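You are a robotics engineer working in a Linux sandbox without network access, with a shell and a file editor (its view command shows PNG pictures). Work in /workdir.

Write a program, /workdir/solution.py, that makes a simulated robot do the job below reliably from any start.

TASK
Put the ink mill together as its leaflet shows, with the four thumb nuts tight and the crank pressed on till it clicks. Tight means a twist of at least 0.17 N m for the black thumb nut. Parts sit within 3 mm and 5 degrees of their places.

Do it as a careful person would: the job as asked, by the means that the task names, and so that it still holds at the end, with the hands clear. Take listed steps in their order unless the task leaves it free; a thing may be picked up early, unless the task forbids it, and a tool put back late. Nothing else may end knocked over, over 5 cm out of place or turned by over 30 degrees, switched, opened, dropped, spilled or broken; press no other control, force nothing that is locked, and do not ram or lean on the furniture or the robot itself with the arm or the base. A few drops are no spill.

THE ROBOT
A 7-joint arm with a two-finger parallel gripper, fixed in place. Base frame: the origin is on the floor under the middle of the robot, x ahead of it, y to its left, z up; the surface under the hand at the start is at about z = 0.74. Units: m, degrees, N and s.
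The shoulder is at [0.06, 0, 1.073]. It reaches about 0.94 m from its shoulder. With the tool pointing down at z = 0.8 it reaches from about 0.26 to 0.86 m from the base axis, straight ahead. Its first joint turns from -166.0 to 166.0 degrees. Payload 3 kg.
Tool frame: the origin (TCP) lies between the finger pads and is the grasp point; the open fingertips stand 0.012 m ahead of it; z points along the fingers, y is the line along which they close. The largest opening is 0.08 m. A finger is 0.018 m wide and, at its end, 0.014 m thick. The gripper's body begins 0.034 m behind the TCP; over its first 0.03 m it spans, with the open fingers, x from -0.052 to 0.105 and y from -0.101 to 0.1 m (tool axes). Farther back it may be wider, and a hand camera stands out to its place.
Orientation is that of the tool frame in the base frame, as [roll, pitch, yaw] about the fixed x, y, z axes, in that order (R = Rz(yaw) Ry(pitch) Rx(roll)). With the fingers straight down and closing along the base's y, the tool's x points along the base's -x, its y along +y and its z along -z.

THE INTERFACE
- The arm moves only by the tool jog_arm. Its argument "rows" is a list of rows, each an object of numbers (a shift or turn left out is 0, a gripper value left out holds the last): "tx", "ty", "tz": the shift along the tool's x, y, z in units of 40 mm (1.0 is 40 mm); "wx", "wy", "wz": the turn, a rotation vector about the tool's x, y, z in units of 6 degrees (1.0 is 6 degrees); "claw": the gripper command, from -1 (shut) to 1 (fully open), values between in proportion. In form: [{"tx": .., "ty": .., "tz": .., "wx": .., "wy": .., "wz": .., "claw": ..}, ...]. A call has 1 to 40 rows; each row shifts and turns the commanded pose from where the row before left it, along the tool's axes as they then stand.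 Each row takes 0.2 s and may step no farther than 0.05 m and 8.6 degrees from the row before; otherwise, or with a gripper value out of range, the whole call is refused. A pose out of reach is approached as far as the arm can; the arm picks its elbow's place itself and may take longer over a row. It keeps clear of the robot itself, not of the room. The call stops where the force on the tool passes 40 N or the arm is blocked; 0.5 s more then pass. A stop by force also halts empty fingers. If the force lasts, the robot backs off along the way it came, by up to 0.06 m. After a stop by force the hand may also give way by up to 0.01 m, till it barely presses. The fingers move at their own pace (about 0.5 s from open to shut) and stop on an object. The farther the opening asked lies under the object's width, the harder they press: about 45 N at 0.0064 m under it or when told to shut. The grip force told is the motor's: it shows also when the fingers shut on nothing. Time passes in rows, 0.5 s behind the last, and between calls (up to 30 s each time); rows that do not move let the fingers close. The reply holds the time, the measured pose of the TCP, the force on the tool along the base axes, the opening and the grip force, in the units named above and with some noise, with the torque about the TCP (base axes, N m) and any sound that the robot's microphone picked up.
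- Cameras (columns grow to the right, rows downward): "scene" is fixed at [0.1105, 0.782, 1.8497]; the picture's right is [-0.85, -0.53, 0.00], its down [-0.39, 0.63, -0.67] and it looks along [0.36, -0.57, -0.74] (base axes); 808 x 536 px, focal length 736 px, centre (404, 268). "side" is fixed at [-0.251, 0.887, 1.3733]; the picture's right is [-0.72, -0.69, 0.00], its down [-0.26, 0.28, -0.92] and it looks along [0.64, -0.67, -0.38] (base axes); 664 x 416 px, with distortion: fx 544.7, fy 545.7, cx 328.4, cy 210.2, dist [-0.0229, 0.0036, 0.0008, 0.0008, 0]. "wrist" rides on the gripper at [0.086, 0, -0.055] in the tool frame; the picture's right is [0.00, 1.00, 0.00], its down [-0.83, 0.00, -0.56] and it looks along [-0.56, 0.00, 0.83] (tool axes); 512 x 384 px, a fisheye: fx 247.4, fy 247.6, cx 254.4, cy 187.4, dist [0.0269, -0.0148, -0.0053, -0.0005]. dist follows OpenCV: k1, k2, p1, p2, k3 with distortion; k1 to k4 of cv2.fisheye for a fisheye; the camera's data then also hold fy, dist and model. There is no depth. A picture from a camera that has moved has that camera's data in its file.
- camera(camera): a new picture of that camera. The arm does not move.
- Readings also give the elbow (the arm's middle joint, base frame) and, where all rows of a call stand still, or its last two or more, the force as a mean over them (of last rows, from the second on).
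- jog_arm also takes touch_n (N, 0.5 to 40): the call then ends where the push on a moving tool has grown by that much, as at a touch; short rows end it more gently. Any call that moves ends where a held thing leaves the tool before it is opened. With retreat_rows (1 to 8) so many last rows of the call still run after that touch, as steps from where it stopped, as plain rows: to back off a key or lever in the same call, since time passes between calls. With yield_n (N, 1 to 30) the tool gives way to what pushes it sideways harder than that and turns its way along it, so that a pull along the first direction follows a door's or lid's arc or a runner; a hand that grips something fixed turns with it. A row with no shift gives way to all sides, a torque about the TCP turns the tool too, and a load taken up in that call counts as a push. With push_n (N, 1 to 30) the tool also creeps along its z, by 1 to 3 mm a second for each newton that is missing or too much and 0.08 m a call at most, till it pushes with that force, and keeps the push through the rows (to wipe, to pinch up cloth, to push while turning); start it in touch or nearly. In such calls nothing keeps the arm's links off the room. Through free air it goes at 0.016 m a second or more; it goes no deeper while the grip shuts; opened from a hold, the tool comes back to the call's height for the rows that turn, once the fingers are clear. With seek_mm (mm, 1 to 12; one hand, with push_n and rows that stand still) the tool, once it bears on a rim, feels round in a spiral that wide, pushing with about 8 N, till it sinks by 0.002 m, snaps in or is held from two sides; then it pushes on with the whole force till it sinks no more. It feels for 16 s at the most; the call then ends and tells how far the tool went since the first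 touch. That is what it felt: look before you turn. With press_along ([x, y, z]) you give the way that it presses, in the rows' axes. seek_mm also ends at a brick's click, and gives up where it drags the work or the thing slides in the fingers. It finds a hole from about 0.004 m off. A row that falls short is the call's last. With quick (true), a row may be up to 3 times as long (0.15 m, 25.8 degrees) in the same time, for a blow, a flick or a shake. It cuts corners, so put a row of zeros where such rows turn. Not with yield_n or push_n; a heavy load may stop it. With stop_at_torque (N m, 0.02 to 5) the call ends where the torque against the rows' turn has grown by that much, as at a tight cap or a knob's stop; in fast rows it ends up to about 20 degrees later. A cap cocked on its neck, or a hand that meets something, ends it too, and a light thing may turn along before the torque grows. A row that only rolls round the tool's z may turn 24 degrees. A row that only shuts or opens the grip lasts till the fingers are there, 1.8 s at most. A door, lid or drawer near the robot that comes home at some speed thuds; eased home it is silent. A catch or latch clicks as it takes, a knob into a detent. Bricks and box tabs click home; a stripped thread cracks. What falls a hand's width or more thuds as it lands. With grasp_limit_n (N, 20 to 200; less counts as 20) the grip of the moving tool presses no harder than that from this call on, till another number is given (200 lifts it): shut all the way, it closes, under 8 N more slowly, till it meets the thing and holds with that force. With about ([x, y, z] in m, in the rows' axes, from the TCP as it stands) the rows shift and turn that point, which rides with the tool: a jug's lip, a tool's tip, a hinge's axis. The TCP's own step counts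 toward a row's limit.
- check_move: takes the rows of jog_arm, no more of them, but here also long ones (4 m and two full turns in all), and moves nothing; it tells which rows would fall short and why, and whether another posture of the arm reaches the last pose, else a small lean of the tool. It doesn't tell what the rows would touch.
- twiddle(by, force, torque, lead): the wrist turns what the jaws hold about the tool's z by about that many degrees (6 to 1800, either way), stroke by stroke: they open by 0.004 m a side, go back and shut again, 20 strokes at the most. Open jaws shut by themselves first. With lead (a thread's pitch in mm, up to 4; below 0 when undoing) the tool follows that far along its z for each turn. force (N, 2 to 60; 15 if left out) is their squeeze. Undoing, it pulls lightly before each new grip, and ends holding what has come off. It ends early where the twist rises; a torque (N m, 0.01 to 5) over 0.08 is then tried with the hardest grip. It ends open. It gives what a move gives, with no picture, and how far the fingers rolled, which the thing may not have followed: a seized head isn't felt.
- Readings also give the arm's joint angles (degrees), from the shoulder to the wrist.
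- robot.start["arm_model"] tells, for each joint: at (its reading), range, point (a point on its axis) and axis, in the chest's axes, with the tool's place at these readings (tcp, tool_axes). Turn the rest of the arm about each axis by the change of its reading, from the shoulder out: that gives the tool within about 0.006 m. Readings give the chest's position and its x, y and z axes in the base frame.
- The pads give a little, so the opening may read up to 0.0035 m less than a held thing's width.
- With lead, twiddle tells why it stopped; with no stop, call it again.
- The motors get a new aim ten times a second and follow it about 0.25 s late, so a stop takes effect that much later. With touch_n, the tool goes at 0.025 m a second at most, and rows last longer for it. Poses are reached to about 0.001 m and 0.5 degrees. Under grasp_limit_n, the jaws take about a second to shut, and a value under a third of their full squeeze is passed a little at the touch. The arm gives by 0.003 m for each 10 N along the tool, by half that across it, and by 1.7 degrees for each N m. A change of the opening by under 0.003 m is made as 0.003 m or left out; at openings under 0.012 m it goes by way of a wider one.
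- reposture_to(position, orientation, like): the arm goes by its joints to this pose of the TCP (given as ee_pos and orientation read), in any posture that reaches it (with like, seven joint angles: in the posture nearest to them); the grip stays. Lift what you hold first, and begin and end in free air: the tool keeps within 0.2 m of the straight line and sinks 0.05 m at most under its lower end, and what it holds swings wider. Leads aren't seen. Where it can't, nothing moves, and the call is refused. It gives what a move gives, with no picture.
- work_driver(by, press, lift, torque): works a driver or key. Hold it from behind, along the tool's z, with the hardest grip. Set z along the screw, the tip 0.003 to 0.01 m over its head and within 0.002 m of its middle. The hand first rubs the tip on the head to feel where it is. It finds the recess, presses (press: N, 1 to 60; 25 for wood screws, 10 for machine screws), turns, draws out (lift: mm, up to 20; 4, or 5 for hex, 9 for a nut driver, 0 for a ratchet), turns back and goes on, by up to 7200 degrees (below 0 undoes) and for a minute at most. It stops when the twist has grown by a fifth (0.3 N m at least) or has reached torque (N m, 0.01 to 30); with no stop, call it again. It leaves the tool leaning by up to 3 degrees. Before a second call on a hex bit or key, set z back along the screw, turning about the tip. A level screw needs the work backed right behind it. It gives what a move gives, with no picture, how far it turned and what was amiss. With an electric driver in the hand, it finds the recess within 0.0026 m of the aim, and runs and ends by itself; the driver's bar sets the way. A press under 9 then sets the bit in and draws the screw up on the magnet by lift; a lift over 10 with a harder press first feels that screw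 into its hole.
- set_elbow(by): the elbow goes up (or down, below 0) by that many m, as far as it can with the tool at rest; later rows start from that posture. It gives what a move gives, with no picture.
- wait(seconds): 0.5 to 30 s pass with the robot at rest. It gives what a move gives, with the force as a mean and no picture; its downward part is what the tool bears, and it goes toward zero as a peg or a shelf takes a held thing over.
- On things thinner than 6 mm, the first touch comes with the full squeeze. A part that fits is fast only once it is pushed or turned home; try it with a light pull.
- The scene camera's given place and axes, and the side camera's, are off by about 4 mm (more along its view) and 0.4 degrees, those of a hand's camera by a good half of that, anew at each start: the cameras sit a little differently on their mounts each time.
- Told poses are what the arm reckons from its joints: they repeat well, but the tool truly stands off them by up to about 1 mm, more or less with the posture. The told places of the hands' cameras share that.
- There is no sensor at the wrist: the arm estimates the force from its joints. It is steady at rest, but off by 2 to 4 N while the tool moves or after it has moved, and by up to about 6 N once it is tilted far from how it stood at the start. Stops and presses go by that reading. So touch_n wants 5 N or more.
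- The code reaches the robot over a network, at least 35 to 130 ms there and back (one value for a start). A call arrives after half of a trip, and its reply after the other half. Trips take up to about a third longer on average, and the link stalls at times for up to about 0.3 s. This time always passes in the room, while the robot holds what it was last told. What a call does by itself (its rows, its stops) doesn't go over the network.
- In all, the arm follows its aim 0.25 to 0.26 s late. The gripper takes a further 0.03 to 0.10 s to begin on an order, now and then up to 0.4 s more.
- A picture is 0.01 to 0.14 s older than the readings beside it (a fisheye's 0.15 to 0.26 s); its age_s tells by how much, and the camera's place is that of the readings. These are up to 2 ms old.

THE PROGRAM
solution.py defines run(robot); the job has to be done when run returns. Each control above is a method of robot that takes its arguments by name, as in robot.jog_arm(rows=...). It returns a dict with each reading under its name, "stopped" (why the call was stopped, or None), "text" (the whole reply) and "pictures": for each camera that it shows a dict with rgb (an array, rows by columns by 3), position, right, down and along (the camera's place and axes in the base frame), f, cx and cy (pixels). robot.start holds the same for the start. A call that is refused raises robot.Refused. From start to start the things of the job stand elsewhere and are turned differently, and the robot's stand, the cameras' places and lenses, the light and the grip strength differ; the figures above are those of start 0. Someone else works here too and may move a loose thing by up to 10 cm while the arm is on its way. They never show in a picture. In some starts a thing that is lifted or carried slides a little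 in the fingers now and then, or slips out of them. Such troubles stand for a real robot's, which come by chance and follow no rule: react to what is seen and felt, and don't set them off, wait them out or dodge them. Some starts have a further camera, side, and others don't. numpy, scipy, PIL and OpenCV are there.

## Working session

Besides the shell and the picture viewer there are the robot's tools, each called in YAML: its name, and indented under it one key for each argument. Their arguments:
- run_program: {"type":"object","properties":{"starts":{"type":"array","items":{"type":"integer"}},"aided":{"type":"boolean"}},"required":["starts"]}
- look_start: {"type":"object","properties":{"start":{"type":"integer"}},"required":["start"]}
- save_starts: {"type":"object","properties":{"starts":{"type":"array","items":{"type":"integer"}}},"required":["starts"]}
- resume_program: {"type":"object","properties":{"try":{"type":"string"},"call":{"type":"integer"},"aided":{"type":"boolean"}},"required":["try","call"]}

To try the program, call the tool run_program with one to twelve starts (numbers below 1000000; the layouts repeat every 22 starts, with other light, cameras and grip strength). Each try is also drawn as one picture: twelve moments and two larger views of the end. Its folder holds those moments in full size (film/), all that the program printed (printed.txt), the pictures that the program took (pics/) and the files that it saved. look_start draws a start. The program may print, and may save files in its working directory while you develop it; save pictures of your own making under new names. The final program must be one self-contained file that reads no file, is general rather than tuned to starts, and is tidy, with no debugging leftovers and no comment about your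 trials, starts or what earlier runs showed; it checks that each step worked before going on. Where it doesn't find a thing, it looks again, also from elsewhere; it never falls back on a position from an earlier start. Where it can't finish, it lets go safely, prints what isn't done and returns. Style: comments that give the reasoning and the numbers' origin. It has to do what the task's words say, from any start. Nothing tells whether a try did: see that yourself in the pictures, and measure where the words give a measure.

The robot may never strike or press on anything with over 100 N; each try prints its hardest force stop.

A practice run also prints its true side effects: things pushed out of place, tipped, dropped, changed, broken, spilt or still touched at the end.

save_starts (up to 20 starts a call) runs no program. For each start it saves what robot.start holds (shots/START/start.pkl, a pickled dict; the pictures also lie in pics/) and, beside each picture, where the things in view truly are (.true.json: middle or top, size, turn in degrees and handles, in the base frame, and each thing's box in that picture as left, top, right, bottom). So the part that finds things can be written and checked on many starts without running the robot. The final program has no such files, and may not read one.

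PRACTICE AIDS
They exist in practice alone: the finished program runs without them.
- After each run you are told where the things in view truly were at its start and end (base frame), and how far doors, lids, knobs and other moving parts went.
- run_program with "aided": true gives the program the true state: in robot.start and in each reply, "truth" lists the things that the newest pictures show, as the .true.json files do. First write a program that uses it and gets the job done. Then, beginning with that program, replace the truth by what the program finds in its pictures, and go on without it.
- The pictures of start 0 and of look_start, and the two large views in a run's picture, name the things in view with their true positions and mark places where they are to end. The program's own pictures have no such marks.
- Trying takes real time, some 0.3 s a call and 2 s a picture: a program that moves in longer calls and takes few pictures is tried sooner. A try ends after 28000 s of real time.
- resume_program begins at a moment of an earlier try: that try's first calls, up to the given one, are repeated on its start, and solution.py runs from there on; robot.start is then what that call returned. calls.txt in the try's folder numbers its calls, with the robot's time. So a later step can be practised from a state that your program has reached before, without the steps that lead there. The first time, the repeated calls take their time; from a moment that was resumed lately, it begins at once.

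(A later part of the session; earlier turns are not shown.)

```bash
cd /workdir/dev && cat p3_find.py
```

```text
# ---------------------------------------------------------------- finding things

TABLE_Z = 0.74  # told by the task
SHOULDER = np.array([0.06, 0.0, 1.073])

# Hue (degrees), saturation and brightness of each colour, as ranges, after the
# picture has been divided by the colour of the table around it.
COLOURS = {
    "green": ((100, 180), (0.16, 1), (0, 9)),
    "blue": ((205, 240), (0.22, 1), (0.2, 9)),
    "brass": ((31, 62), (0.25, 1), (0.2, 9)),
    "brown": ((10, 32), (0.25, 0.78), (0.15, 1.0)),
    "copper": ((10, 36), (0.48, 1), (0.3, 9)),
    "red": ((-15, 12), (0.35, 1), (0.2, 9)),
    "black": ((-60, 300), (0, 0.25), (0, 0.63)),
    "sheen": ((-60, 300), (0, 0.25), (0, 0.88)),  # black that faces up
    "white": ((-60, 300), (0, 0.18), (1.16, 9)),
    "shiny": ((-60, 300), (0, 0.18), (1.12, 9)),  # steel that faces up
    "steel": ((-60, 300), (0, 0.2), (0, 9)),
    "dull": ((-60, 300), (0, 0.2), (0, 1.3)),
    "table": ((-60, 300), (0, 0.12), (0.62, 1.2)),
}


def tints(view):
    """Red and blue against green (logarithms) at every fourth pixel, and where these may be the table's."""
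    grid, small = view.grid(4), view.smooth[::4, ::4] + 1
    plain = view.inside(grid) & (small.min(2) > 0.55 * small.max(2)) & (small.max(2) > 30)
    near = plain & (np.linalg.norm(view.on_level(grid, TABLE_Z)[..., :2] - (0.45, 0), axis=-1) < 0.5)
    return np.log(small[..., ::2] / small[..., 1:2]), plain, near if near.sum() > 500 else plain


def table_tint(view):
    """In a wide view the table has the commonest plain colour: climbs to the peak of the tints."""
    tint, _, near = tints(view)
    peak = np.median(tint[near], axis=0)
    for width in (0.1, 0.06, 0.04):
        weights = np.exp(-0.5 * np.sum((tint[near] - peak) ** 2, axis=1) / width ** 2)
        peak = np.average(tint[near], axis=0, weights=weights + 1e-9)
    return peak


def colour_maps(view):
    """For each colour a map of the picture that tells where it shows; "open" is what isn't covered."""
    if not hasattr(view, "maps"):
        peak = table_tint(view) if view.tint is None else view.tint
        tint, plain, near = tints(view)
        grey = np.exp(-0.5 * np.sum((tint - peak) ** 2, axis=2) / 0.04 ** 2) * plain
        grid, green = view.grid(4), view.smooth[::4, ::4, 1] + 1
        light = np.full_like(green, np.median(green[grey * near >= 0.5 * np.max(grey * near)]))
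        for width, blur in ((0.35, 16), (0.15, 7)):  # follow the shadows, pass over the things
            w = (grey * np.exp(-0.5 * (np.log(green / light) / width) ** 2)).astype(np.float32)
            light = ((cv2.GaussianBlur(w * green, (0, 0), blur) + 0.01 * light)
                     / (cv2.GaussianBlur(w, (0, 0), blur) + 0.01))
        table = cv2.resize(light, tuple(view.size))[..., None] * np.exp([peak[0], 0, peak[1]])
        hsv = cv2.cvtColor(((view.smooth + 1) / table).astype(np.float32), cv2.COLOR_RGB2HSV)
        hsv[..., 0] = (hsv[..., 0] + 60) % 360 - 60
        view.hsv = hsv  #DEV
        seen = view.inside(view.grid())
        view.maps = {name: (cv2.inRange(hsv, *np.array(box, float).T) > 0) & seen
                     for name, box in COLOURS.items()}
        behind = covered(view, view.eye + view.rays(grid).reshape(-1, 3), view.cover, MM)
        view.maps["open"] = seen & (cv2.resize(np.float32(behind).reshape(grid.shape[:2]),
                                               tuple(view.size)) == 0)
    return view.maps


def edge_maps(view):
    """For each of eight directions, how steep an edge runs across it near each pixel, 0 to 1."""
    if not hasattr(view, "slopes"):
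        gx, gy = (cv2.Sobel(view.smooth, -1, *d, scale=0.125) for d in ((1, 0), (0, 1)))
        view.slopes = []
        for a in np.arange(8) * np.pi / 8:
            along, over = (np.sqrt(((gx * c + gy * s) ** 2).sum(2))
                           for c, s in ((np.cos(a), np.sin(a)), (-np.sin(a), np.cos(a))))
            slope = np.maximum(over - along, 0).astype(np.float32)
            view.slopes.append(cv2.blur(cv2.dilate(slope / (slope + 8), np.ones((3, 3))), (3, 3)))
        view.slopes = np.array(view.slopes)
    return view.slopes


def shows(view, colour, pixels):
    """Whether these pixels have that colour."""
    u, v = np.clip(np.rint(pixels).astype(int), 0, view.size - 1).T
    return colour_maps(view)[colour][v, u]


def blobs(view, colour, cover):
    """Patches of a colour: the area (m^2), points on the table behind it, whether it is cut short.

    The patches are taken a second time without their thin parts, which may
    join a thing to a shadow or to its neighbour.
    """
    maps, found = colour_maps(view), []
    v, u = np.nonzero(maps[colour] & maps["open"])
    floor = view.on_level(np.c_[u, v], TABLE_Z)
    keep = np.flatnonzero((np.linalg.norm(floor[:, :2] - SHOULDER[:2], axis=1) < 1.05)  # in reach
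                          & (unit(floor - view.eye)[:, 2] < -0.55))  # not seen at too flat an angle
    keep = keep[~covered(view, floor[keep], cover, 2 * MM)]
    v, u, floor = v[keep], u[keep], floor[keep]
    area = (np.linalg.norm(floor - view.eye, axis=1) / view.focal[0]) ** 2
    mask = np.zeros(view.rgb.shape[:2], np.uint8)
    mask[v, u] = 1
    border = cv2.dilate(np.uint8(~maps["open"] | (maps[colour] & (mask == 0))),
                        np.ones((5, 5), np.uint8))[v, u] > 0
    for thin in (3, 11):
        disc = cv2.getStructuringElement(cv2.MORPH_ELLIPSE, (thin, thin))
        core = cv2.dilate(cv2.morphologyEx(mask, cv2.MORPH_OPEN, disc), np.ones((3, 3), np.uint8))
        label = cv2.connectedComponents(core)[1][v, u]
        for k in np.flatnonzero(np.bincount(label, minlength=1) > 15):
            size, blob = area[label == k].sum(), floor[label == k]
            if k and not any(np.linalg.norm(blob.mean(0) - b.mean(0)) < 0.004 for _, b, _ in found):
                found.append((size, blob[::len(blob) // 120 + 1],
                              thin > 3 or border[label == k].any()))
    return found


class Kind:
    """One kind of part: its shape, the colours that give it away and the ways it can lie.

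    `rests` are turns of the shape, the usual ones first, and `usual` is their
    number; `period` is the turn about the vertical that leaves it looking the
    same. A hold is a place for the TCP, the line of closing and the width there.
    `plain` tells how plainly the part stands out where it usually lies.
    """

    def __init__(self, name, shape, seeds, period, rests=(pose(),), usual=1, holds=(), grain=2.0,
                 plain=1.0):
        self.name, self.shape, self.period, self.usual, self.plain = name, shape, period, usual, plain
        self.holds = [(np.array(at) * MM, axis, width * MM) for at, axis, width in holds]
        self.skin, self.normals, self.colours = shape.skin(grain * MM)
        self.seeds = {c: (self.skin[self.colours == c].mean(0),  # its middle, its mean outline
                          np.sum(self.colours == c) * (grain * MM) ** 2 / 4) for c in seeds}
        self.middle, self.radius = shape.middle, shape.radius
        self.centre = self.skin.mean(0)  # near enough its centre of mass
        self.rests = [shift(z=R[2, 3] - apply(pose(R=R[:3, :3]), shape.corners)[:, 2].min())
                      @ pose(R=R[:3, :3]) for R in rests]
        painted = np.flatnonzero(self.colours != None)  # noqa: E711
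        self.painted = painted[::len(painted) // 500 + 1]
        self.core = (self.skin - 1.5 * MM * self.normals)[self.painted]
        self.points = np.r_[shape.skin(4 * MM)[0], shape.corners]  # what the hand may not touch

    def height(self, T):
        """How high over the table the part's lowest point is."""
        return apply(T, self.shape.corners)[:, 2].min() - TABLE_Z

    def on_table(self, T):
        return raised(T, -self.height(T))

    def tilt(self, T):
        """By how many degrees the part lies off its usual rests."""
        return min(angle(T[2, :3], rest[2, :3]) for rest in self.rests[:self.usual])

    def rests_about(self, T, axis):
        """The turns about a level axis after which the part lies still on the table.

        These are the lows of its centre of mass. With each comes how far it
        could be tipped either way and still fall back. All are in degrees.
        """
        angles = np.arange(-180, 180)
        arms = (self.shape.corners - self.centre) @ T[:3, :3].T
        height = -(np.outer(np.cos(np.radians(angles)), arms[:, 2])
                   + np.outer(np.sin(np.radians(angles)), arms @ cross(EZ, axis))).min(1)
        rising = np.roll(height, -1) > height
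        highs = angles[np.roll(rising, 1) & ~rising]
        return [(low, ((low - highs) % 360).min(), ((highs - low) % 360).min())
                for low in angles[rising & ~np.roll(rising, 1)]]

    def likeness(self, view, T, cover=None):
        """The share of the part's visible skin that has the right colour.

        With `cover` given, also tells what share of the skin is in sight at all.
        """
        eye, pick = apply(inv(T), view.eye), self.painted
        facing = np.sum(unit(eye - self.skin[pick]) * self.normals[pick], axis=1)
        pick, facing = pick[facing > 0.2], facing[facing > 0.2]
        if cover is not None:
            own = self.shape.hides(self.skin[pick], eye)
            pick, facing = pick[~own], facing[~own]
        world = apply(T, self.skin[pick])
        pixels = view.project(world)
        weight = facing * view.inside(pixels) * (
            shows(view, "open", pixels) if cover is None
            else ~covered(view, world, [*cover, *view.cover]))
        right, colours = np.zeros(len(pick)), self.colours[pick]
        up = self.normals[pick] @ T[2, :3] > 0.75  # the light comes from above
        colours[((colours == "shiny") | (colours == "white")) & ~up] = "steel"
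        colours[(colours == "black") & up] = "sheen"
        for colour in set(colours):
            right[colours == colour] = shows(view, colour, pixels[colours == colour])
        share = weight @ right / max(weight.sum(), 1e-9)
        return share if cover is None else (share, weight.sum() / max(facing.sum(), 1e-9))


# A find's mark is a product of three shares (see `examine`): over SURE each is
# about 0.8 or more; under LIKELY, 0.7 each, it is taken for a brush or a shadow.
SURE, LIKELY = 0.55, 0.33

# How far a thing may be from where it is expected: along x, y, z (m) and about them (rad).
ON_TABLE = (0.02, 0.02, 1e-6, 1e-6, 1e-6, 0.5)
PROPPED = (0.01, 0.01, 0.01, 0.2, 0.2, 0.3)  # it has fallen against another thing
NARROW, WIDE = (5, 3, 2), (14, 8, 4, 2, 2)  # how many pixels away edges are sought, round by round


def fit(shape, views, T, spread=ON_TABLE, reaches=NARROW, cover=(), axes=None):
    """Moves a shape till its edges meet those in the views.

    `spread` tells how far it may well lie from T, along and about `axes`: by
    default the base's axes, through the shape's middle. Gives the pose and
    the share of its edges that were seen.
    """
    if axes is None:
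        axes = pose(apply(T, shape.corners.mean(0)))
    rest, x = inv(axes) @ T, np.zeros(6)
    for reach in reaches:
        edges = [Edges(v, shape, axes @ motion(x) @ rest, reach, [*cover, *v.cover]) for v in views]

        def misses(y):
            return np.concatenate([e.misses(axes @ motion(y) @ rest) for e in edges])

        x = solve(misses, np.concatenate([e.weight for e in edges]), x, spread, 0.45 * reach)
    T = axes @ motion(x) @ rest
    return T, np.average([e.support(T) for e in edges], weights=[len(e.points) + 1e-9 for e in edges])


def guesses(kind, view, blob, colour, rest):
    """Poses of a part, resting that way, that would explain a blob; the best first."""
    anchor = apply(rest, kind.seeds[colour][0])
    middle = blob.mean(0) + anchor[2] / (view.eye[2] - TABLE_Z) * (view.eye - blob.mean(0))

    def posed(x):
        return (shift(*middle[:2], TABLE_Z) @ turn(EZ, x[2])
                @ shift(x[0] - anchor[0], x[1] - anchor[1]) @ rest)

    @functools.lru_cache(maxsize=None)
    def outline(yaw):
        eye = apply(inv(posed((0, 0, yaw))), view.eye)
        points, tangents = (a[::len(a) // 150 + 1] for a in kind.shape.outline(eye))
        return np.array([points, points + MM * tangents])

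    def merit(x):
        T = posed(x)
        at, beyond = view.project(apply(T, outline(round(x[2], -1))))
        way = np.rint(np.arctan2(*(beyond - at).T[::-1]) * 8 / np.pi).astype(int) % 8
        u, v = np.clip(np.rint(at).astype(int), 0, view.size - 1).T
        return (edge_maps(view)[way, v, u].mean() * kind.likeness(view, T)
                * covered(view, blob, [(kind.shape, T)], 1.5 * MM).mean())

    step = min(15, np.degrees(0.008 / kind.radius))
    period = kind.period if rest is kind.rests[0] else 360
    yaws = np.linspace(0, period, max(1, int(period / step)), endpoint=False)
    merits = np.array([merit((0, 0, a)) for a in yaws])
    peaks = np.flatnonzero((merits >= np.roll(merits, 1)) & (merits >= np.roll(merits, -1))
                           & (merits > max(0.05, 0.7 * merits.max())))
    found = []
    for k in sorted(peaks, key=lambda k: -merits[k])[:3]:
        x, best = np.array([0, 0, yaws[k]]), merits[k]
        for size in (6, 2):
            for move in np.diag([size * MM, size * MM, step * size / 12 * (period > 0)]):
                for sign in SIDES:
                    while move.any() and (better := merit(x + sign * move)) > best + 1e-3:
                        x, best = x + sign * move, better
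        found.append((best, posed(x)))
    return [T for best, T in sorted(found, key=lambda f: -f[0]) if best > 0.1]


def on_bare_table(kind, view, T, cover):
    """The share of a narrow band round the part that shows the table."""
    eye, own = apply(inv(T), view.eye), kind.skin[::len(kind.skin) // 150 + 1]
    u, v = across(kind.middle - eye)
    band = np.concatenate([own + 6 * MM * way for way in (u, v, -u, -v)])
    band = apply(T, band[~kind.shape.hides(eye + 2 * (band - eye), eye, 2 * MM)])
    pixels = view.project(band)
    pixels = pixels[view.inside(pixels)]
    pixels = pixels[~covered(view, view.on_level(pixels, TABLE_Z), [*cover, *view.cover], 2 * MM)]
    return (np.sum(shows(view, "dull", pixels)) + 1) / (len(pixels) + 1)


def overlap(kind, T, shape, place, share=0.05):
    """Whether a part at T would lie inside another thing."""
    T = inv(place) @ T
    return (np.linalg.norm(apply(T, kind.middle) - shape.middle) < kind.radius + shape.radius
            and np.mean(shape.depth(apply(T, kind.core)) > 0) > share)


def examine(kind, views, T, cover, reaches=NARROW, spread=ON_TABLE):
    """Fits a part that lies on the table to the views that show it best.

    Gives its pose and a mark from 0 to 1: the share of its edges that are
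    seen, times the share of its skin that has the right colour, times the
    share of bare table round it.
    """
    middle = apply(T, kind.middle)
    near = [v for v in views if v.inside(v.project(middle), 8)]
    near = sorted(near, key=lambda v: np.linalg.norm(v.eye - middle) / v.focal[0])[:4]
    sight = [kind.likeness(v, T, cover)[1] / np.linalg.norm(v.eye - middle) for v in near]
    best = [near[k] for k in np.argsort(sight)[::-1][:2] if sight[k] > 0.65 * max(sight) > 0]
    if not best:
        return T, 0.0
    # Rounded edges look up to 1.5 mm lower than they are, which a second view notices.
    level, spread = T[2, 3], np.maximum(spread, (0, 0, 0.5 * MM * (len(best) - 1), 0, 0, 0))
    T, support = fit(kind.shape, best, T, spread, reaches, cover)
    if any(overlap(kind, T, shape, place) for shape, place in cover):
        return T, 0.0
    shares, seen = np.array([kind.likeness(v, T, cover) for v in best]).T
    shares *= [min(1, 1.25 * on_bare_table(kind, v, T, cover)) for v in best]
    return (raised(T, np.clip(level - T[2, 3], 0, 1.5 * MM)),
            support * np.average(shares, weights=seen + 1e-9) * min(1, 1.7 * seen.max()) / kind.plain)


def examine_fallen(kind, views, T, cover, reaches=NARROW):
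    """As `examine`, for a part that may also lean on something. That has to fit clearly better."""
    flat, mark = examine(kind, views, T, cover, reaches)
    if mark < 0.7:
        propped, other = examine(kind, views, flat, cover, WIDE, PROPPED)
        if -0.003 < kind.height(propped) < max(0.025, kind.height(T) + 0.005) and 0.8 * other > mark:
            return propped, 0.8 * other
    return flat, mark


def detect(kinds, views, cover, fallen=False):
    """Parts of these kinds in the views, outside `cover`: (mark, kind, pose), the best first.

    Parts that have `fallen` may lie any way up.
    """
    patches = []
    for colour in {c for kind in kinds for c in kind.seeds}:
        for view in views:
            for area, blob, cut in blobs(view, colour, cover):
                pixel = np.linalg.norm(blob.mean(0) - view.eye) / view.focal[0]
                patches.append(((cut, pixel), view, colour, area, blob))
    found = []
    for _, view, colour, area, blob in sorted(patches, key=lambda p: p[0]):
        sure = [(kind.shape, T) for mark, kind, T in found if mark > SURE]
        if covered(view, blob, sure, 3 * MM).mean() > 0.85:
            continue
        for kind in kinds:
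            if colour in kind.seeds and 0.2 < area / kind.seeds[colour][1] < 2.5:
                for rest in kind.rests[:None if fallen else kind.usual]:
                    for T in guesses(kind, view, blob, colour, rest):
                        others = [other for other in sure if not overlap(kind, T, *other)]
                        T, mark = (examine_fallen if fallen else examine)(
                            kind, views, T, [*cover, *others])
                        found.append((mark, kind, T))
    kept = []
    for mark, kind, T in sorted(found, key=lambda f: -f[0]):
        if mark > 0.6 * LIKELY and not any(overlap(kind, T, k.shape, place) for _, k, place in kept):
            kept.append((mark, kind, T))
    return kept


def identify(kind, views, T, cover):
    """Makes sure from close views how a part lies near T: as thought, end for end, or another way up."""
    middle = apply(T, kind.middle)
    found = [examine_fallen(kind, views, about(middle, turn(EZ, a)) @ T, cover, WIDE) for a in (0, 180)]
    found += [(other, mark) for mark, _, other in detect([kind], views, cover, fallen=True)
              if np.linalg.norm(apply(other, kind.middle) - middle) < kind.radius + 0.01]
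    note("identify", [(f[1], kind.tilt(f[0])) for f in found])  #DEV
    return max(found, key=lambda f: f[1])


def heights_of(things, centre):
    """A function that tells how high these posed shapes reach at points near a place."""
    heights = np.full((400, 400), TABLE_Z)

    def cells(points):
        return tuple(np.clip(np.rint((points - centre)[..., :2].T / (2 * MM)).astype(int) + 200, 0, 399))

    for shape, T in things:
        skin = apply(T, shape.skin(MM)[0])
        np.maximum.at(heights, cells(skin), skin[:, 2])
    heights = cv2.erode(heights, np.ones((3, 3), np.uint8))  # some play for poses that aren't exact
    return lambda points: heights[cells(points)].T


def detect_on_mill(kind, views, frame, cover):
    """As `detect`, for one part that has fallen onto the mill and may lie at any height and slant.

    Poses are drawn by lot and let down till they touch. Those that cover most of
    the part's colour are then varied, each by itself, and fitted to the edges.
    """
    rng, colour = np.random.default_rng(0), next(iter(kind.seeds))
    height = heights_of([thing for thing in cover if thing[0] is not LEAFLET.shape], frame[:3, 3])
    painted = rng.choice(np.flatnonzero(kind.colours == colour), 80)
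    body = np.r_[kind.skin[painted], rng.choice(kind.skin, 60)] - kind.middle

    def let_down(places, turns):
        points = places[:, None] + body @ turns.transpose(0, 2, 1)
        lift = np.max(height(points) - points[..., 2], axis=1)[:, None] * EZ
        right = np.mean([shows(v, colour, v.project(points[:, :80] + lift[:, None])).T for v in views], 0)
        up = np.maximum(turns[:, 2] @ kind.normals[painted].T, 0)
        return np.sum(up * (right - 0.5), axis=1), places + lift, turns

    def turned(n, degrees):
        return Rotation.from_rotvec(rng.normal(size=(n, 3)) * degrees, degrees=True).as_matrix()

    n, kept = 30000, 200
    drawn = let_down(frame[:3, 3] + rng.uniform(-0.13, 0.13, (n, 3)),  # half lie level, half aslant
                     turned(n, rng.choice((0, 20), (n, 1))) @ turned(n, 360 * EZ)
                     @ rng.choice(kind.rests, n)[:, :3, :3])
    merits, places, turns = (a[np.argsort(-drawn[0])[:kept]] for a in drawn)
    for size in np.geomspace(8, 1, 250):  # mm and degrees
        drawn = let_down(places + rng.normal(size=(kept, 3)) * size * MM, turned(kept, size) @ turns)
        better = drawn[0] > merits
        merits[better], places[better], turns[better] = (a[better] for a in drawn)
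    T, mark = max((examine(kind, views, pose(places[k], turns[k]) @ pose(-kind.middle), cover,
                           (8, *NARROW), PROPPED) for k in np.argsort(-merits)[:60]), key=lambda f: f[1])
    return [(mark, kind, T)] if mark > SURE else []


def calibrate(pictures, frame, covers):
    """The hand camera's true seat and the frame's pose, from pictures round the frame."""
    spread = [3 * MM] * 3 + [0.007] * 3 + [0.02, 0.02, 0.3 * MM, 1e-3, 1e-3, 0.1]
    x, views = np.zeros(12), [View(p) for p in pictures]
    for reach in (16, 10, 6, 4, 3, 2, 2):
        for v in views:
            v.T = v.told @ motion(x[:6])
        edges = [Edges(v, FRAME.shape, frame @ motion(x[6:]), reach, c) for v, c in zip(views, covers)]

        def misses(y):
            return np.concatenate([e.misses(frame @ motion(y[6:]), e.view.told @ motion(y[:6]))
                                   for e in edges])

        x = solve(misses, np.concatenate([e.weight for e in edges]), x, spread, 0.45 * reach)
    frame = frame @ motion(x[6:])
    return motion(x[:6]), frame, np.mean([e.support(frame) for e in edges])


def find_leaflet(views, frame):
    """The leaflet stands by the frame and faces the robot; its rim is brighter than all round it.

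    Its print has edges too, so the likeliest places are all fitted. Gives the best, as `fit` does.
    """
    rim, way = LEAFLET.shape.points[::4], LEAFLET.shape.tangents[::4]
    inward = 0.012 * unit(np.cross(way, np.cross(rim.mean(0) - rim, way)))
    places = np.mgrid[-0.4:0.41:0.02, -0.4:0.41:0.02, 0:1].reshape(3, -1).T + frame[:3, 3]
    yaws = heading(frame[:3, 3] - SHOULDER) + np.arange(-60, 61, 5)
    merits = np.zeros((len(places), len(yaws)))
    for view in views:
        light = np.log(cv2.GaussianBlur(view.smooth.mean(2), (0, 0), 1.5) + 5)
        light[~colour_maps(view)["open"] | colour_maps(view)["green"]] = np.nan
        for k, yaw in enumerate(yaws):
            a, b = (view.project(apply(turn(EZ, yaw), rim + j * inward) + places[:, None]) for j in SIDES)
            merits[:, k] += np.nansum(np.tanh(5 * (view.sample(b, light) - view.sample(a, light))), axis=1)
    return max((fit(LEAFLET.shape, views, pose(places[k]) @ turn(EZ, yaws[merits[k].argmax()]),
                    ON_TABLE, (20, *WIDE), [(FRAME.shape, frame)])
                for k in np.argsort(-merits.max(1))[:50]), key=lambda found: found[1])


def table_edges(views, table, frame, cover):
    """Poses on those edges of the table that are in sight, each with its x axis pointing outward.

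    The frame is screwed down square to the table. An edge is a line where the
    `table`'s tint ends, not only here and there as at a thing, but all along.
    """
    grid, edges = np.mgrid[0.25:0.8:0.005, -0.4:0.4:0.01, 0:1].T[0], []
    for axes in (frame @ turn(EZ, yaw) for yaw in range(0, 360, 90)):
        points = apply(axes, grid)
        lines, ends = np.zeros((2, grid.shape[1] - 4))
        for view in views:
            pixels = view.project(points)
            hidden = covered(view, points.reshape(-1, 3), [*cover, *view.cover], 5 * MM)
            seen = (view.inside(pixels) & ~hidden.reshape(grid.shape[:2])
                    & (unit(points - view.eye)[..., 2] < -0.35))  # not at too flat an angle
            colour = np.log(np.maximum(view.sample(pixels), 0) + 1)
            tint = colour[..., ::2] - colour[..., 1:2]
            bare = seen[:, :-4] & seen[:, 4:] & (np.linalg.norm(tint[:, :-4] - table, axis=2) < 0.05)
            # Over 2 cm the table's own tint changes by less than 4 %, its brightness by less than 20 %.
            change = (np.linalg.norm(tint[:, 4:] - tint[:, :-4], axis=2) / 0.04
                      + np.abs(colour[:, 4:, 1] - colour[:, :-4, 1]) / 0.2)
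            lines, ends = lines + bare.sum(0), ends + (bare & (change > 1)).sum(0)
        shares = ends / (lines + 3)
        if shares.max() > 0.8:
            edges.append(axes @ shift(grid[0, shares.argmax() + 2, 0]))
    return edges


def round_holds(z, width):
    return [((0, 0, z), turn(EZ, a)[:3, 0], width) for a in range(0, 180, 30)]


ON_SIDE, ON_END, UPSIDE_DOWN = turn(EX, 90), turn(EY, 90), turn(EX, 180)
ON_RACK, ON_ARM = shift(z=5.3 * MM), shift(z=-2.4 * MM)  # the crank lies on its arm, not its hub
LEAFLET = Kind("leaflet", leaflet_shape(), [], 360, grain=10)
FRAME = Kind("frame", frame_shape(), ["green"], 360, grain=4)

# The heights of the holds keep the fingertips (12 mm beyond the TCP) above
# what lies round the part in the mill: ribs, collars, the cap bars. The later
# holds are for parts that are hemmed in or have fallen over.
DISH = Kind("dish", dish_shape(), ["blue"], 180, holds=[
    ((0, 0, 20.5), EX, 54), *[((0, k * 38.3, 18), EY, 2.5) for k in SIDES],
    *[((k * 25.6, 0, 18), EX, 2.5) for k in SIDES]])
BLOCK = Kind("bearing block", block_shape(), ["brass"], 180, (pose(), ON_SIDE, ON_END, UPSIDE_DOWN),
             holds=[((0, 0, 15), EY, 14.8), ((0, 0, 14), EX, 25.8)], grain=1.5)
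# The rollers lie on a wooden rack, and the drive roller is as grey as the table.
ROLLER = Kind("white roller", roller_shape(False), ["white"], 360, (ON_RACK, pose()), plain=0.9,
              holds=[((0, 4, 4), EX, 36.4), ((0, 0, 21.5), EY, 55)])
DRIVE = Kind("drive roller", roller_shape(True), ["brown"], 360, (ON_RACK, pose()), plain=0.8,
             holds=[((0, 0, 21.5), EY, 55), ((0, 4, 4), EX, 36.4)])
BAR = Kind("cap bar", bar_shape(), ["shiny"], 180, (pose(), ON_SIDE), holds=[
    ((0, 0, 15.5), EY, 14), *[((k * 42, 0, 14), EY, 14) for k in SIDES],
    *[((0, 0, z), EX, 41.6) for z in (25.5, 21)], ((0, 0, 6), EZ, 12)])
NUT = Kind("thumb nut", nut_shape(), ["black", "brass"], 0,
           (pose(), UPSIDE_DOWN, ON_SIDE, turn(EX, 46.5)), holds=round_holds(14.5, 23.4))
HOPPER = Kind("hopper", hopper_shape(), ["copper"], 180, (pose(), turn(EY, 68), UPSIDE_DOWN),
              holds=round_holds(33, 44) + [((0, k * 45, 12), EX, 26) for k in SIDES])
GUARD = Kind("guard", guard_shape(), ["red"], 360, (pose(), ON_SIDE, inv(ON_SIDE)), grain=3, holds=[
    ((0, 0, 75), EY, 15.8), *[((k * 62, 0, 70), EY, 15.8) for k in SIDES],
    *[((k * 66.2, 0, z), EX, 13.4) for k in SIDES for z in (10, 50)]])
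CRANK = Kind("crank", crank_shape(), ["brown"], 360,
             (ON_ARM @ ON_END, ON_ARM @ inv(ON_END), inv(ON_SIDE)), usual=2, holds=[
                 ((0, -17, 0), EZ, 17.8), ((0, -19.5, 0), EZ, 17.8), ((0, -25, -39.6), EZ, 14.5),
                 ((0, -3, -24), EY, 5.5), ((0, -14, 0), EX, 17.8)])
WANTED = {DISH: 1, BLOCK: 6, ROLLER: 2, DRIVE: 1, BAR: 2, NUT: 4, HOPPER: 1, GUARD: 1, CRANK: 1}
```

```bash
cd /workdir/dev && cat p4_arm.py
```

```text
# ---------------------------------------------------------------- the arm

DOWN = pose(R=np.diag([-1.0, 1.0, -1.0]))  # fingers down, camera on the side of -x
FINGERTIP = 0.012  # beyond the TCP
FLANGE_TO_TCP, WRIST_OFFSET = 0.21, 0.088  # from the arm model's joint axes
UPPER_ARM, FOREARM = 0.3266, 0.3928  # shoulder to elbow to wrist
FOREARM_RADIUS = 0.075  # from the fixed cameras' pictures, with some air
LONGEST = 0.7145  # of the two together, with the elbow still bent the right way
TOUCH = 6  # N; the force reading is off by up to 4 N in motion
WARY = {"touch_n": 2 * TOUCH}  # on a long way it drifts by more


def posture(T):
    """The elbow and the wrist's centre, and the angles of joints 6 and 7, with the tool at T.

    This is the posture of longest reach: elbow up, wrist on the shoulder's side.
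    """
    axis = T[:3, 2]
    top = T[:3, 3] - FLANGE_TO_TCP * axis
    toward = unit(SHOULDER - top - ((SHOULDER - top) @ axis) * axis)
    wrist = top + WRIST_OFFSET * toward
    reach = np.linalg.norm(wrist - SHOULDER)
    out = (wrist - SHOULDER) / reach
    along = np.clip((UPPER_ARM ** 2 - FOREARM ** 2 + reach ** 2) / (2 * reach), -UPPER_ARM, UPPER_ARM)
    elbow = (SHOULDER + along * out
             + np.sqrt(UPPER_ARM ** 2 - along ** 2) * unit((axis @ out) * out - axis))
    forearm = unit(wrist - elbow)
    bend = np.degrees(np.arctan2(-forearm @ toward, forearm @ axis))
    roll = np.degrees(np.arctan2(-toward @ T[:3, 1], toward @ T[:3, 0]))
    return elbow, wrist, bend, (roll + 225) % 360 - 225


def polar(T):
    """A pose as distance, bearing and height from the shoulder, lean (two numbers) and spin."""
    bearing = heading(T[:3, 3] - SHOULDER)
    R = (turn(EZ, -bearing) @ T)[:3, :3]
    lean = unit(np.cross(-EZ, R[:, 2])) * angle(-EZ, R[:, 2])
    spin = heading(-(Rotation.from_rotvec(-lean, degrees=True).apply(R[:, 0])))
    return np.array([np.linalg.norm((T[:3, 3] - SHOULDER)[:2]), bearing, T[2, 3], *lean[:2],
                     (spin + 135) % 360 - 135])


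def from_polar(x):
    lean = pose(R=Rotation.from_rotvec((x[3], x[4], 0), degrees=True).as_matrix())
    return (shift(*SHOULDER[:2], x[2]) @ turn(EZ, x[1]) @ shift(x[0]) @ lean
            @ turn(EZ, x[5]) @ DOWN)


def straight(A, B, step, degrees=7.0):
    """Poses on the straight way from A (left out) to B."""
    distance, turned = gap(A, B)
    n = max(1, int(np.ceil(max(distance / step, turned / degrees))))
    x = numbers(inv(A) @ B)
    return [A @ motion(x * k / n) for k in range(1, n + 1)]


def curved(*stops):
    """Poses on the way through polar stops (the first left out), within a row's limits each."""
    poses = []
    for x, y in zip(stops, stops[1:]):
        change = np.abs(y - x)
        far = np.linalg.norm([change[0], max(x[0], y[0]) * np.radians(change[1]), change[2]])
        turned = abs(y[1] + y[5] - x[1] - x[5]) + np.hypot(*change[3:5]) + 0.8 * change[1]
        n = int(np.ceil(max(far / 0.035, turned / 7.5) - 0.01))
        poses += [from_polar(x + (y - x) * (k + 1) / n) for k in range(n)]
    return poses


def within_reach(T, slack=0):
    """Whether the arm gets there with room left in its elbow and its last two joints.

    A slack of 1 loosens the limits a little, one of -1 tightens them.
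    """
    _, wrist, bend, roll = posture(T)
    return (0.21 - 0.02 * slack < np.linalg.norm(wrist - SHOULDER) < LONGEST + 0.002 * slack
            and -5 < bend < 160 and abs(roll + 45) < 147 + 10 * slack)


def eased(x):
    """A polar pose, drawn in or stood up by as little as the arm needs to get there."""
    for share, pull in itertools.product((1, 0.8, 0.6, 0.4), np.arange(0, 0.05, 0.005)):
        y = x * (1, 1, 1, share, share, 1) - (pull, 0, 0, 0, 0, 0)
        if within_reach(from_polar(y)):
            return y
    return x


class Arm:
    """The robot's controls in terms of poses. `T` is the tool's measured pose."""

    def __init__(self, robot):
        self.robot, self.clicks = robot, 0
        self.read(robot.start)

    def read(self, reply):
        self.T = pose(reply["ee_pos"],
                      Rotation.from_euler("xyz", reply["orientation"], degrees=True).as_matrix())
        self.force = np.array(reply["contact_force"])  #DEV
        self.twist = -np.array(reply["wrist_torque"]) @ self.T[:3, 2]  # against a clockwise roll
        self.width, self.elbow = reply["width"], reply["elbow"]
        self.stopped, self.text = reply["stopped"], reply["text"]
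        self.clicks += "snap" in self.text or "click" in self.text

    def follow(self, poses, opening=None, **options):
        """Moves through the poses, one a row. Tells whether it came to the last.

        Rows are counted from the measured pose, so the arm's lag never adds up.
        """
        rows = []
        for before, after in zip([self.T, *poses], poses):
            x = numbers(inv(before) @ after)
            rows.append(dict(zip(("tx", "ty", "tz", "wx", "wy", "wz"),
                                 map(float, np.r_[x[:3] / 0.04, np.degrees(x[3:]) / 6]))))
        if opening is not None:
            rows[0]["claw"] = float(np.clip(opening / 0.04 - 1, -1, 1))
        for first in range(0, len(rows), 40):
            self.read(self.robot.jog_arm(rows=rows[first:first + 40], **options))
            if self.stopped or "out of reach" in self.text:
                return False
        return True

    def move(self, T, step=0.02, **options):
        """Goes straight to T and rests a moment, so that a picture would be a fresh one."""
        return self.follow([*straight(self.T, T, step), T], **options)

    def swing(self, distance, bearing, height, spin=0, **options):
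        """Takes the open hand, fingers down, to a polar pose: up first, or down last."""
        here, there = polar(self.T), np.array([distance, bearing, TABLE_Z + height, 0, 0, spin])
        corner = np.r_[(here if here[2] < there[2] else there)[:2], max(here[2], there[2]), there[3:]]
        self.raise_elbow()
        self.follow([*curved(here, corner, there), from_polar(there)], 0.08, **options)

    def feel(self, T, step=0.004, touch=TOUCH):
        """Goes straight to T unless it touches something. Tells whether the way was free."""
        return self.follow(straight(self.T, T, step), touch_n=touch)

    def settle(self, T, tolerance=0.5 * MM, degrees=0.4):
        """Nudges the tool to T: the joints stick, so it goes in jumps of up to 1 mm."""
        for gain in (0.9, 0.7, 0.6, 0.5):
            miss = numbers(inv(self.T) @ T)
            if np.linalg.norm(miss[:3]) < tolerance and np.degrees(np.linalg.norm(miss[3:])) < degrees:
                return
            self.move(self.T @ motion(gain * miss))

    def roll(self, degrees, step=20.0):
        """Turns the tool about its own axis, clockwise as seen from behind it."""
        n = max(1, int(np.ceil(abs(degrees) / step)))
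        self.read(self.robot.jog_arm(rows=[{"wz": float(degrees) / n / 6}] * n))

    def press(self, way, force, **options):
        """Pushes that way (base axes) for a second."""
        along = [float(a) for a in way @ self.T[:3, :3]]
        self.read(self.robot.jog_arm(rows=[{}] * 5, push_n=force, press_along=along, **options))

    def grip(self, opening):
        if not self.follow([self.T], opening=opening):  # a jolt halts the fingers
            self.follow([self.T], opening=opening)

    def raise_elbow(self):
        """Left to itself the elbow drifts sideways, till a joint of the shoulder is at its end."""
        if np.linalg.norm(self.elbow - posture(self.T)[0]) > 0.08:
            self.read(self.robot.set_elbow(by=0.3))
            note("elbow", np.linalg.norm(self.elbow - posture(self.T)[0]))  #DEV

    def untangle(self):
        """Takes a fresh posture, so high up that the swing meets nothing."""
        _, bearing, _, *turned = polar(self.T)
        self.move(raised(self.T, 0.04))
        self.move(from_polar((0.55, bearing, TABLE_Z + 0.38, *turned)), 0.03)
        T = from_polar((0.55, bearing, TABLE_Z + 0.38, 0, 0, 0))
        try:
            self.read(self.robot.reposture_to(
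                position=T[:3, 3].tolist(), like=[float(bearing), 0, 0, 105, 0, 70, -45],
                orientation=Rotation.from_matrix(T[:3, :3]).as_euler("xyz", degrees=True).tolist()))
        except self.robot.Refused:
            self.raise_elbow()
```

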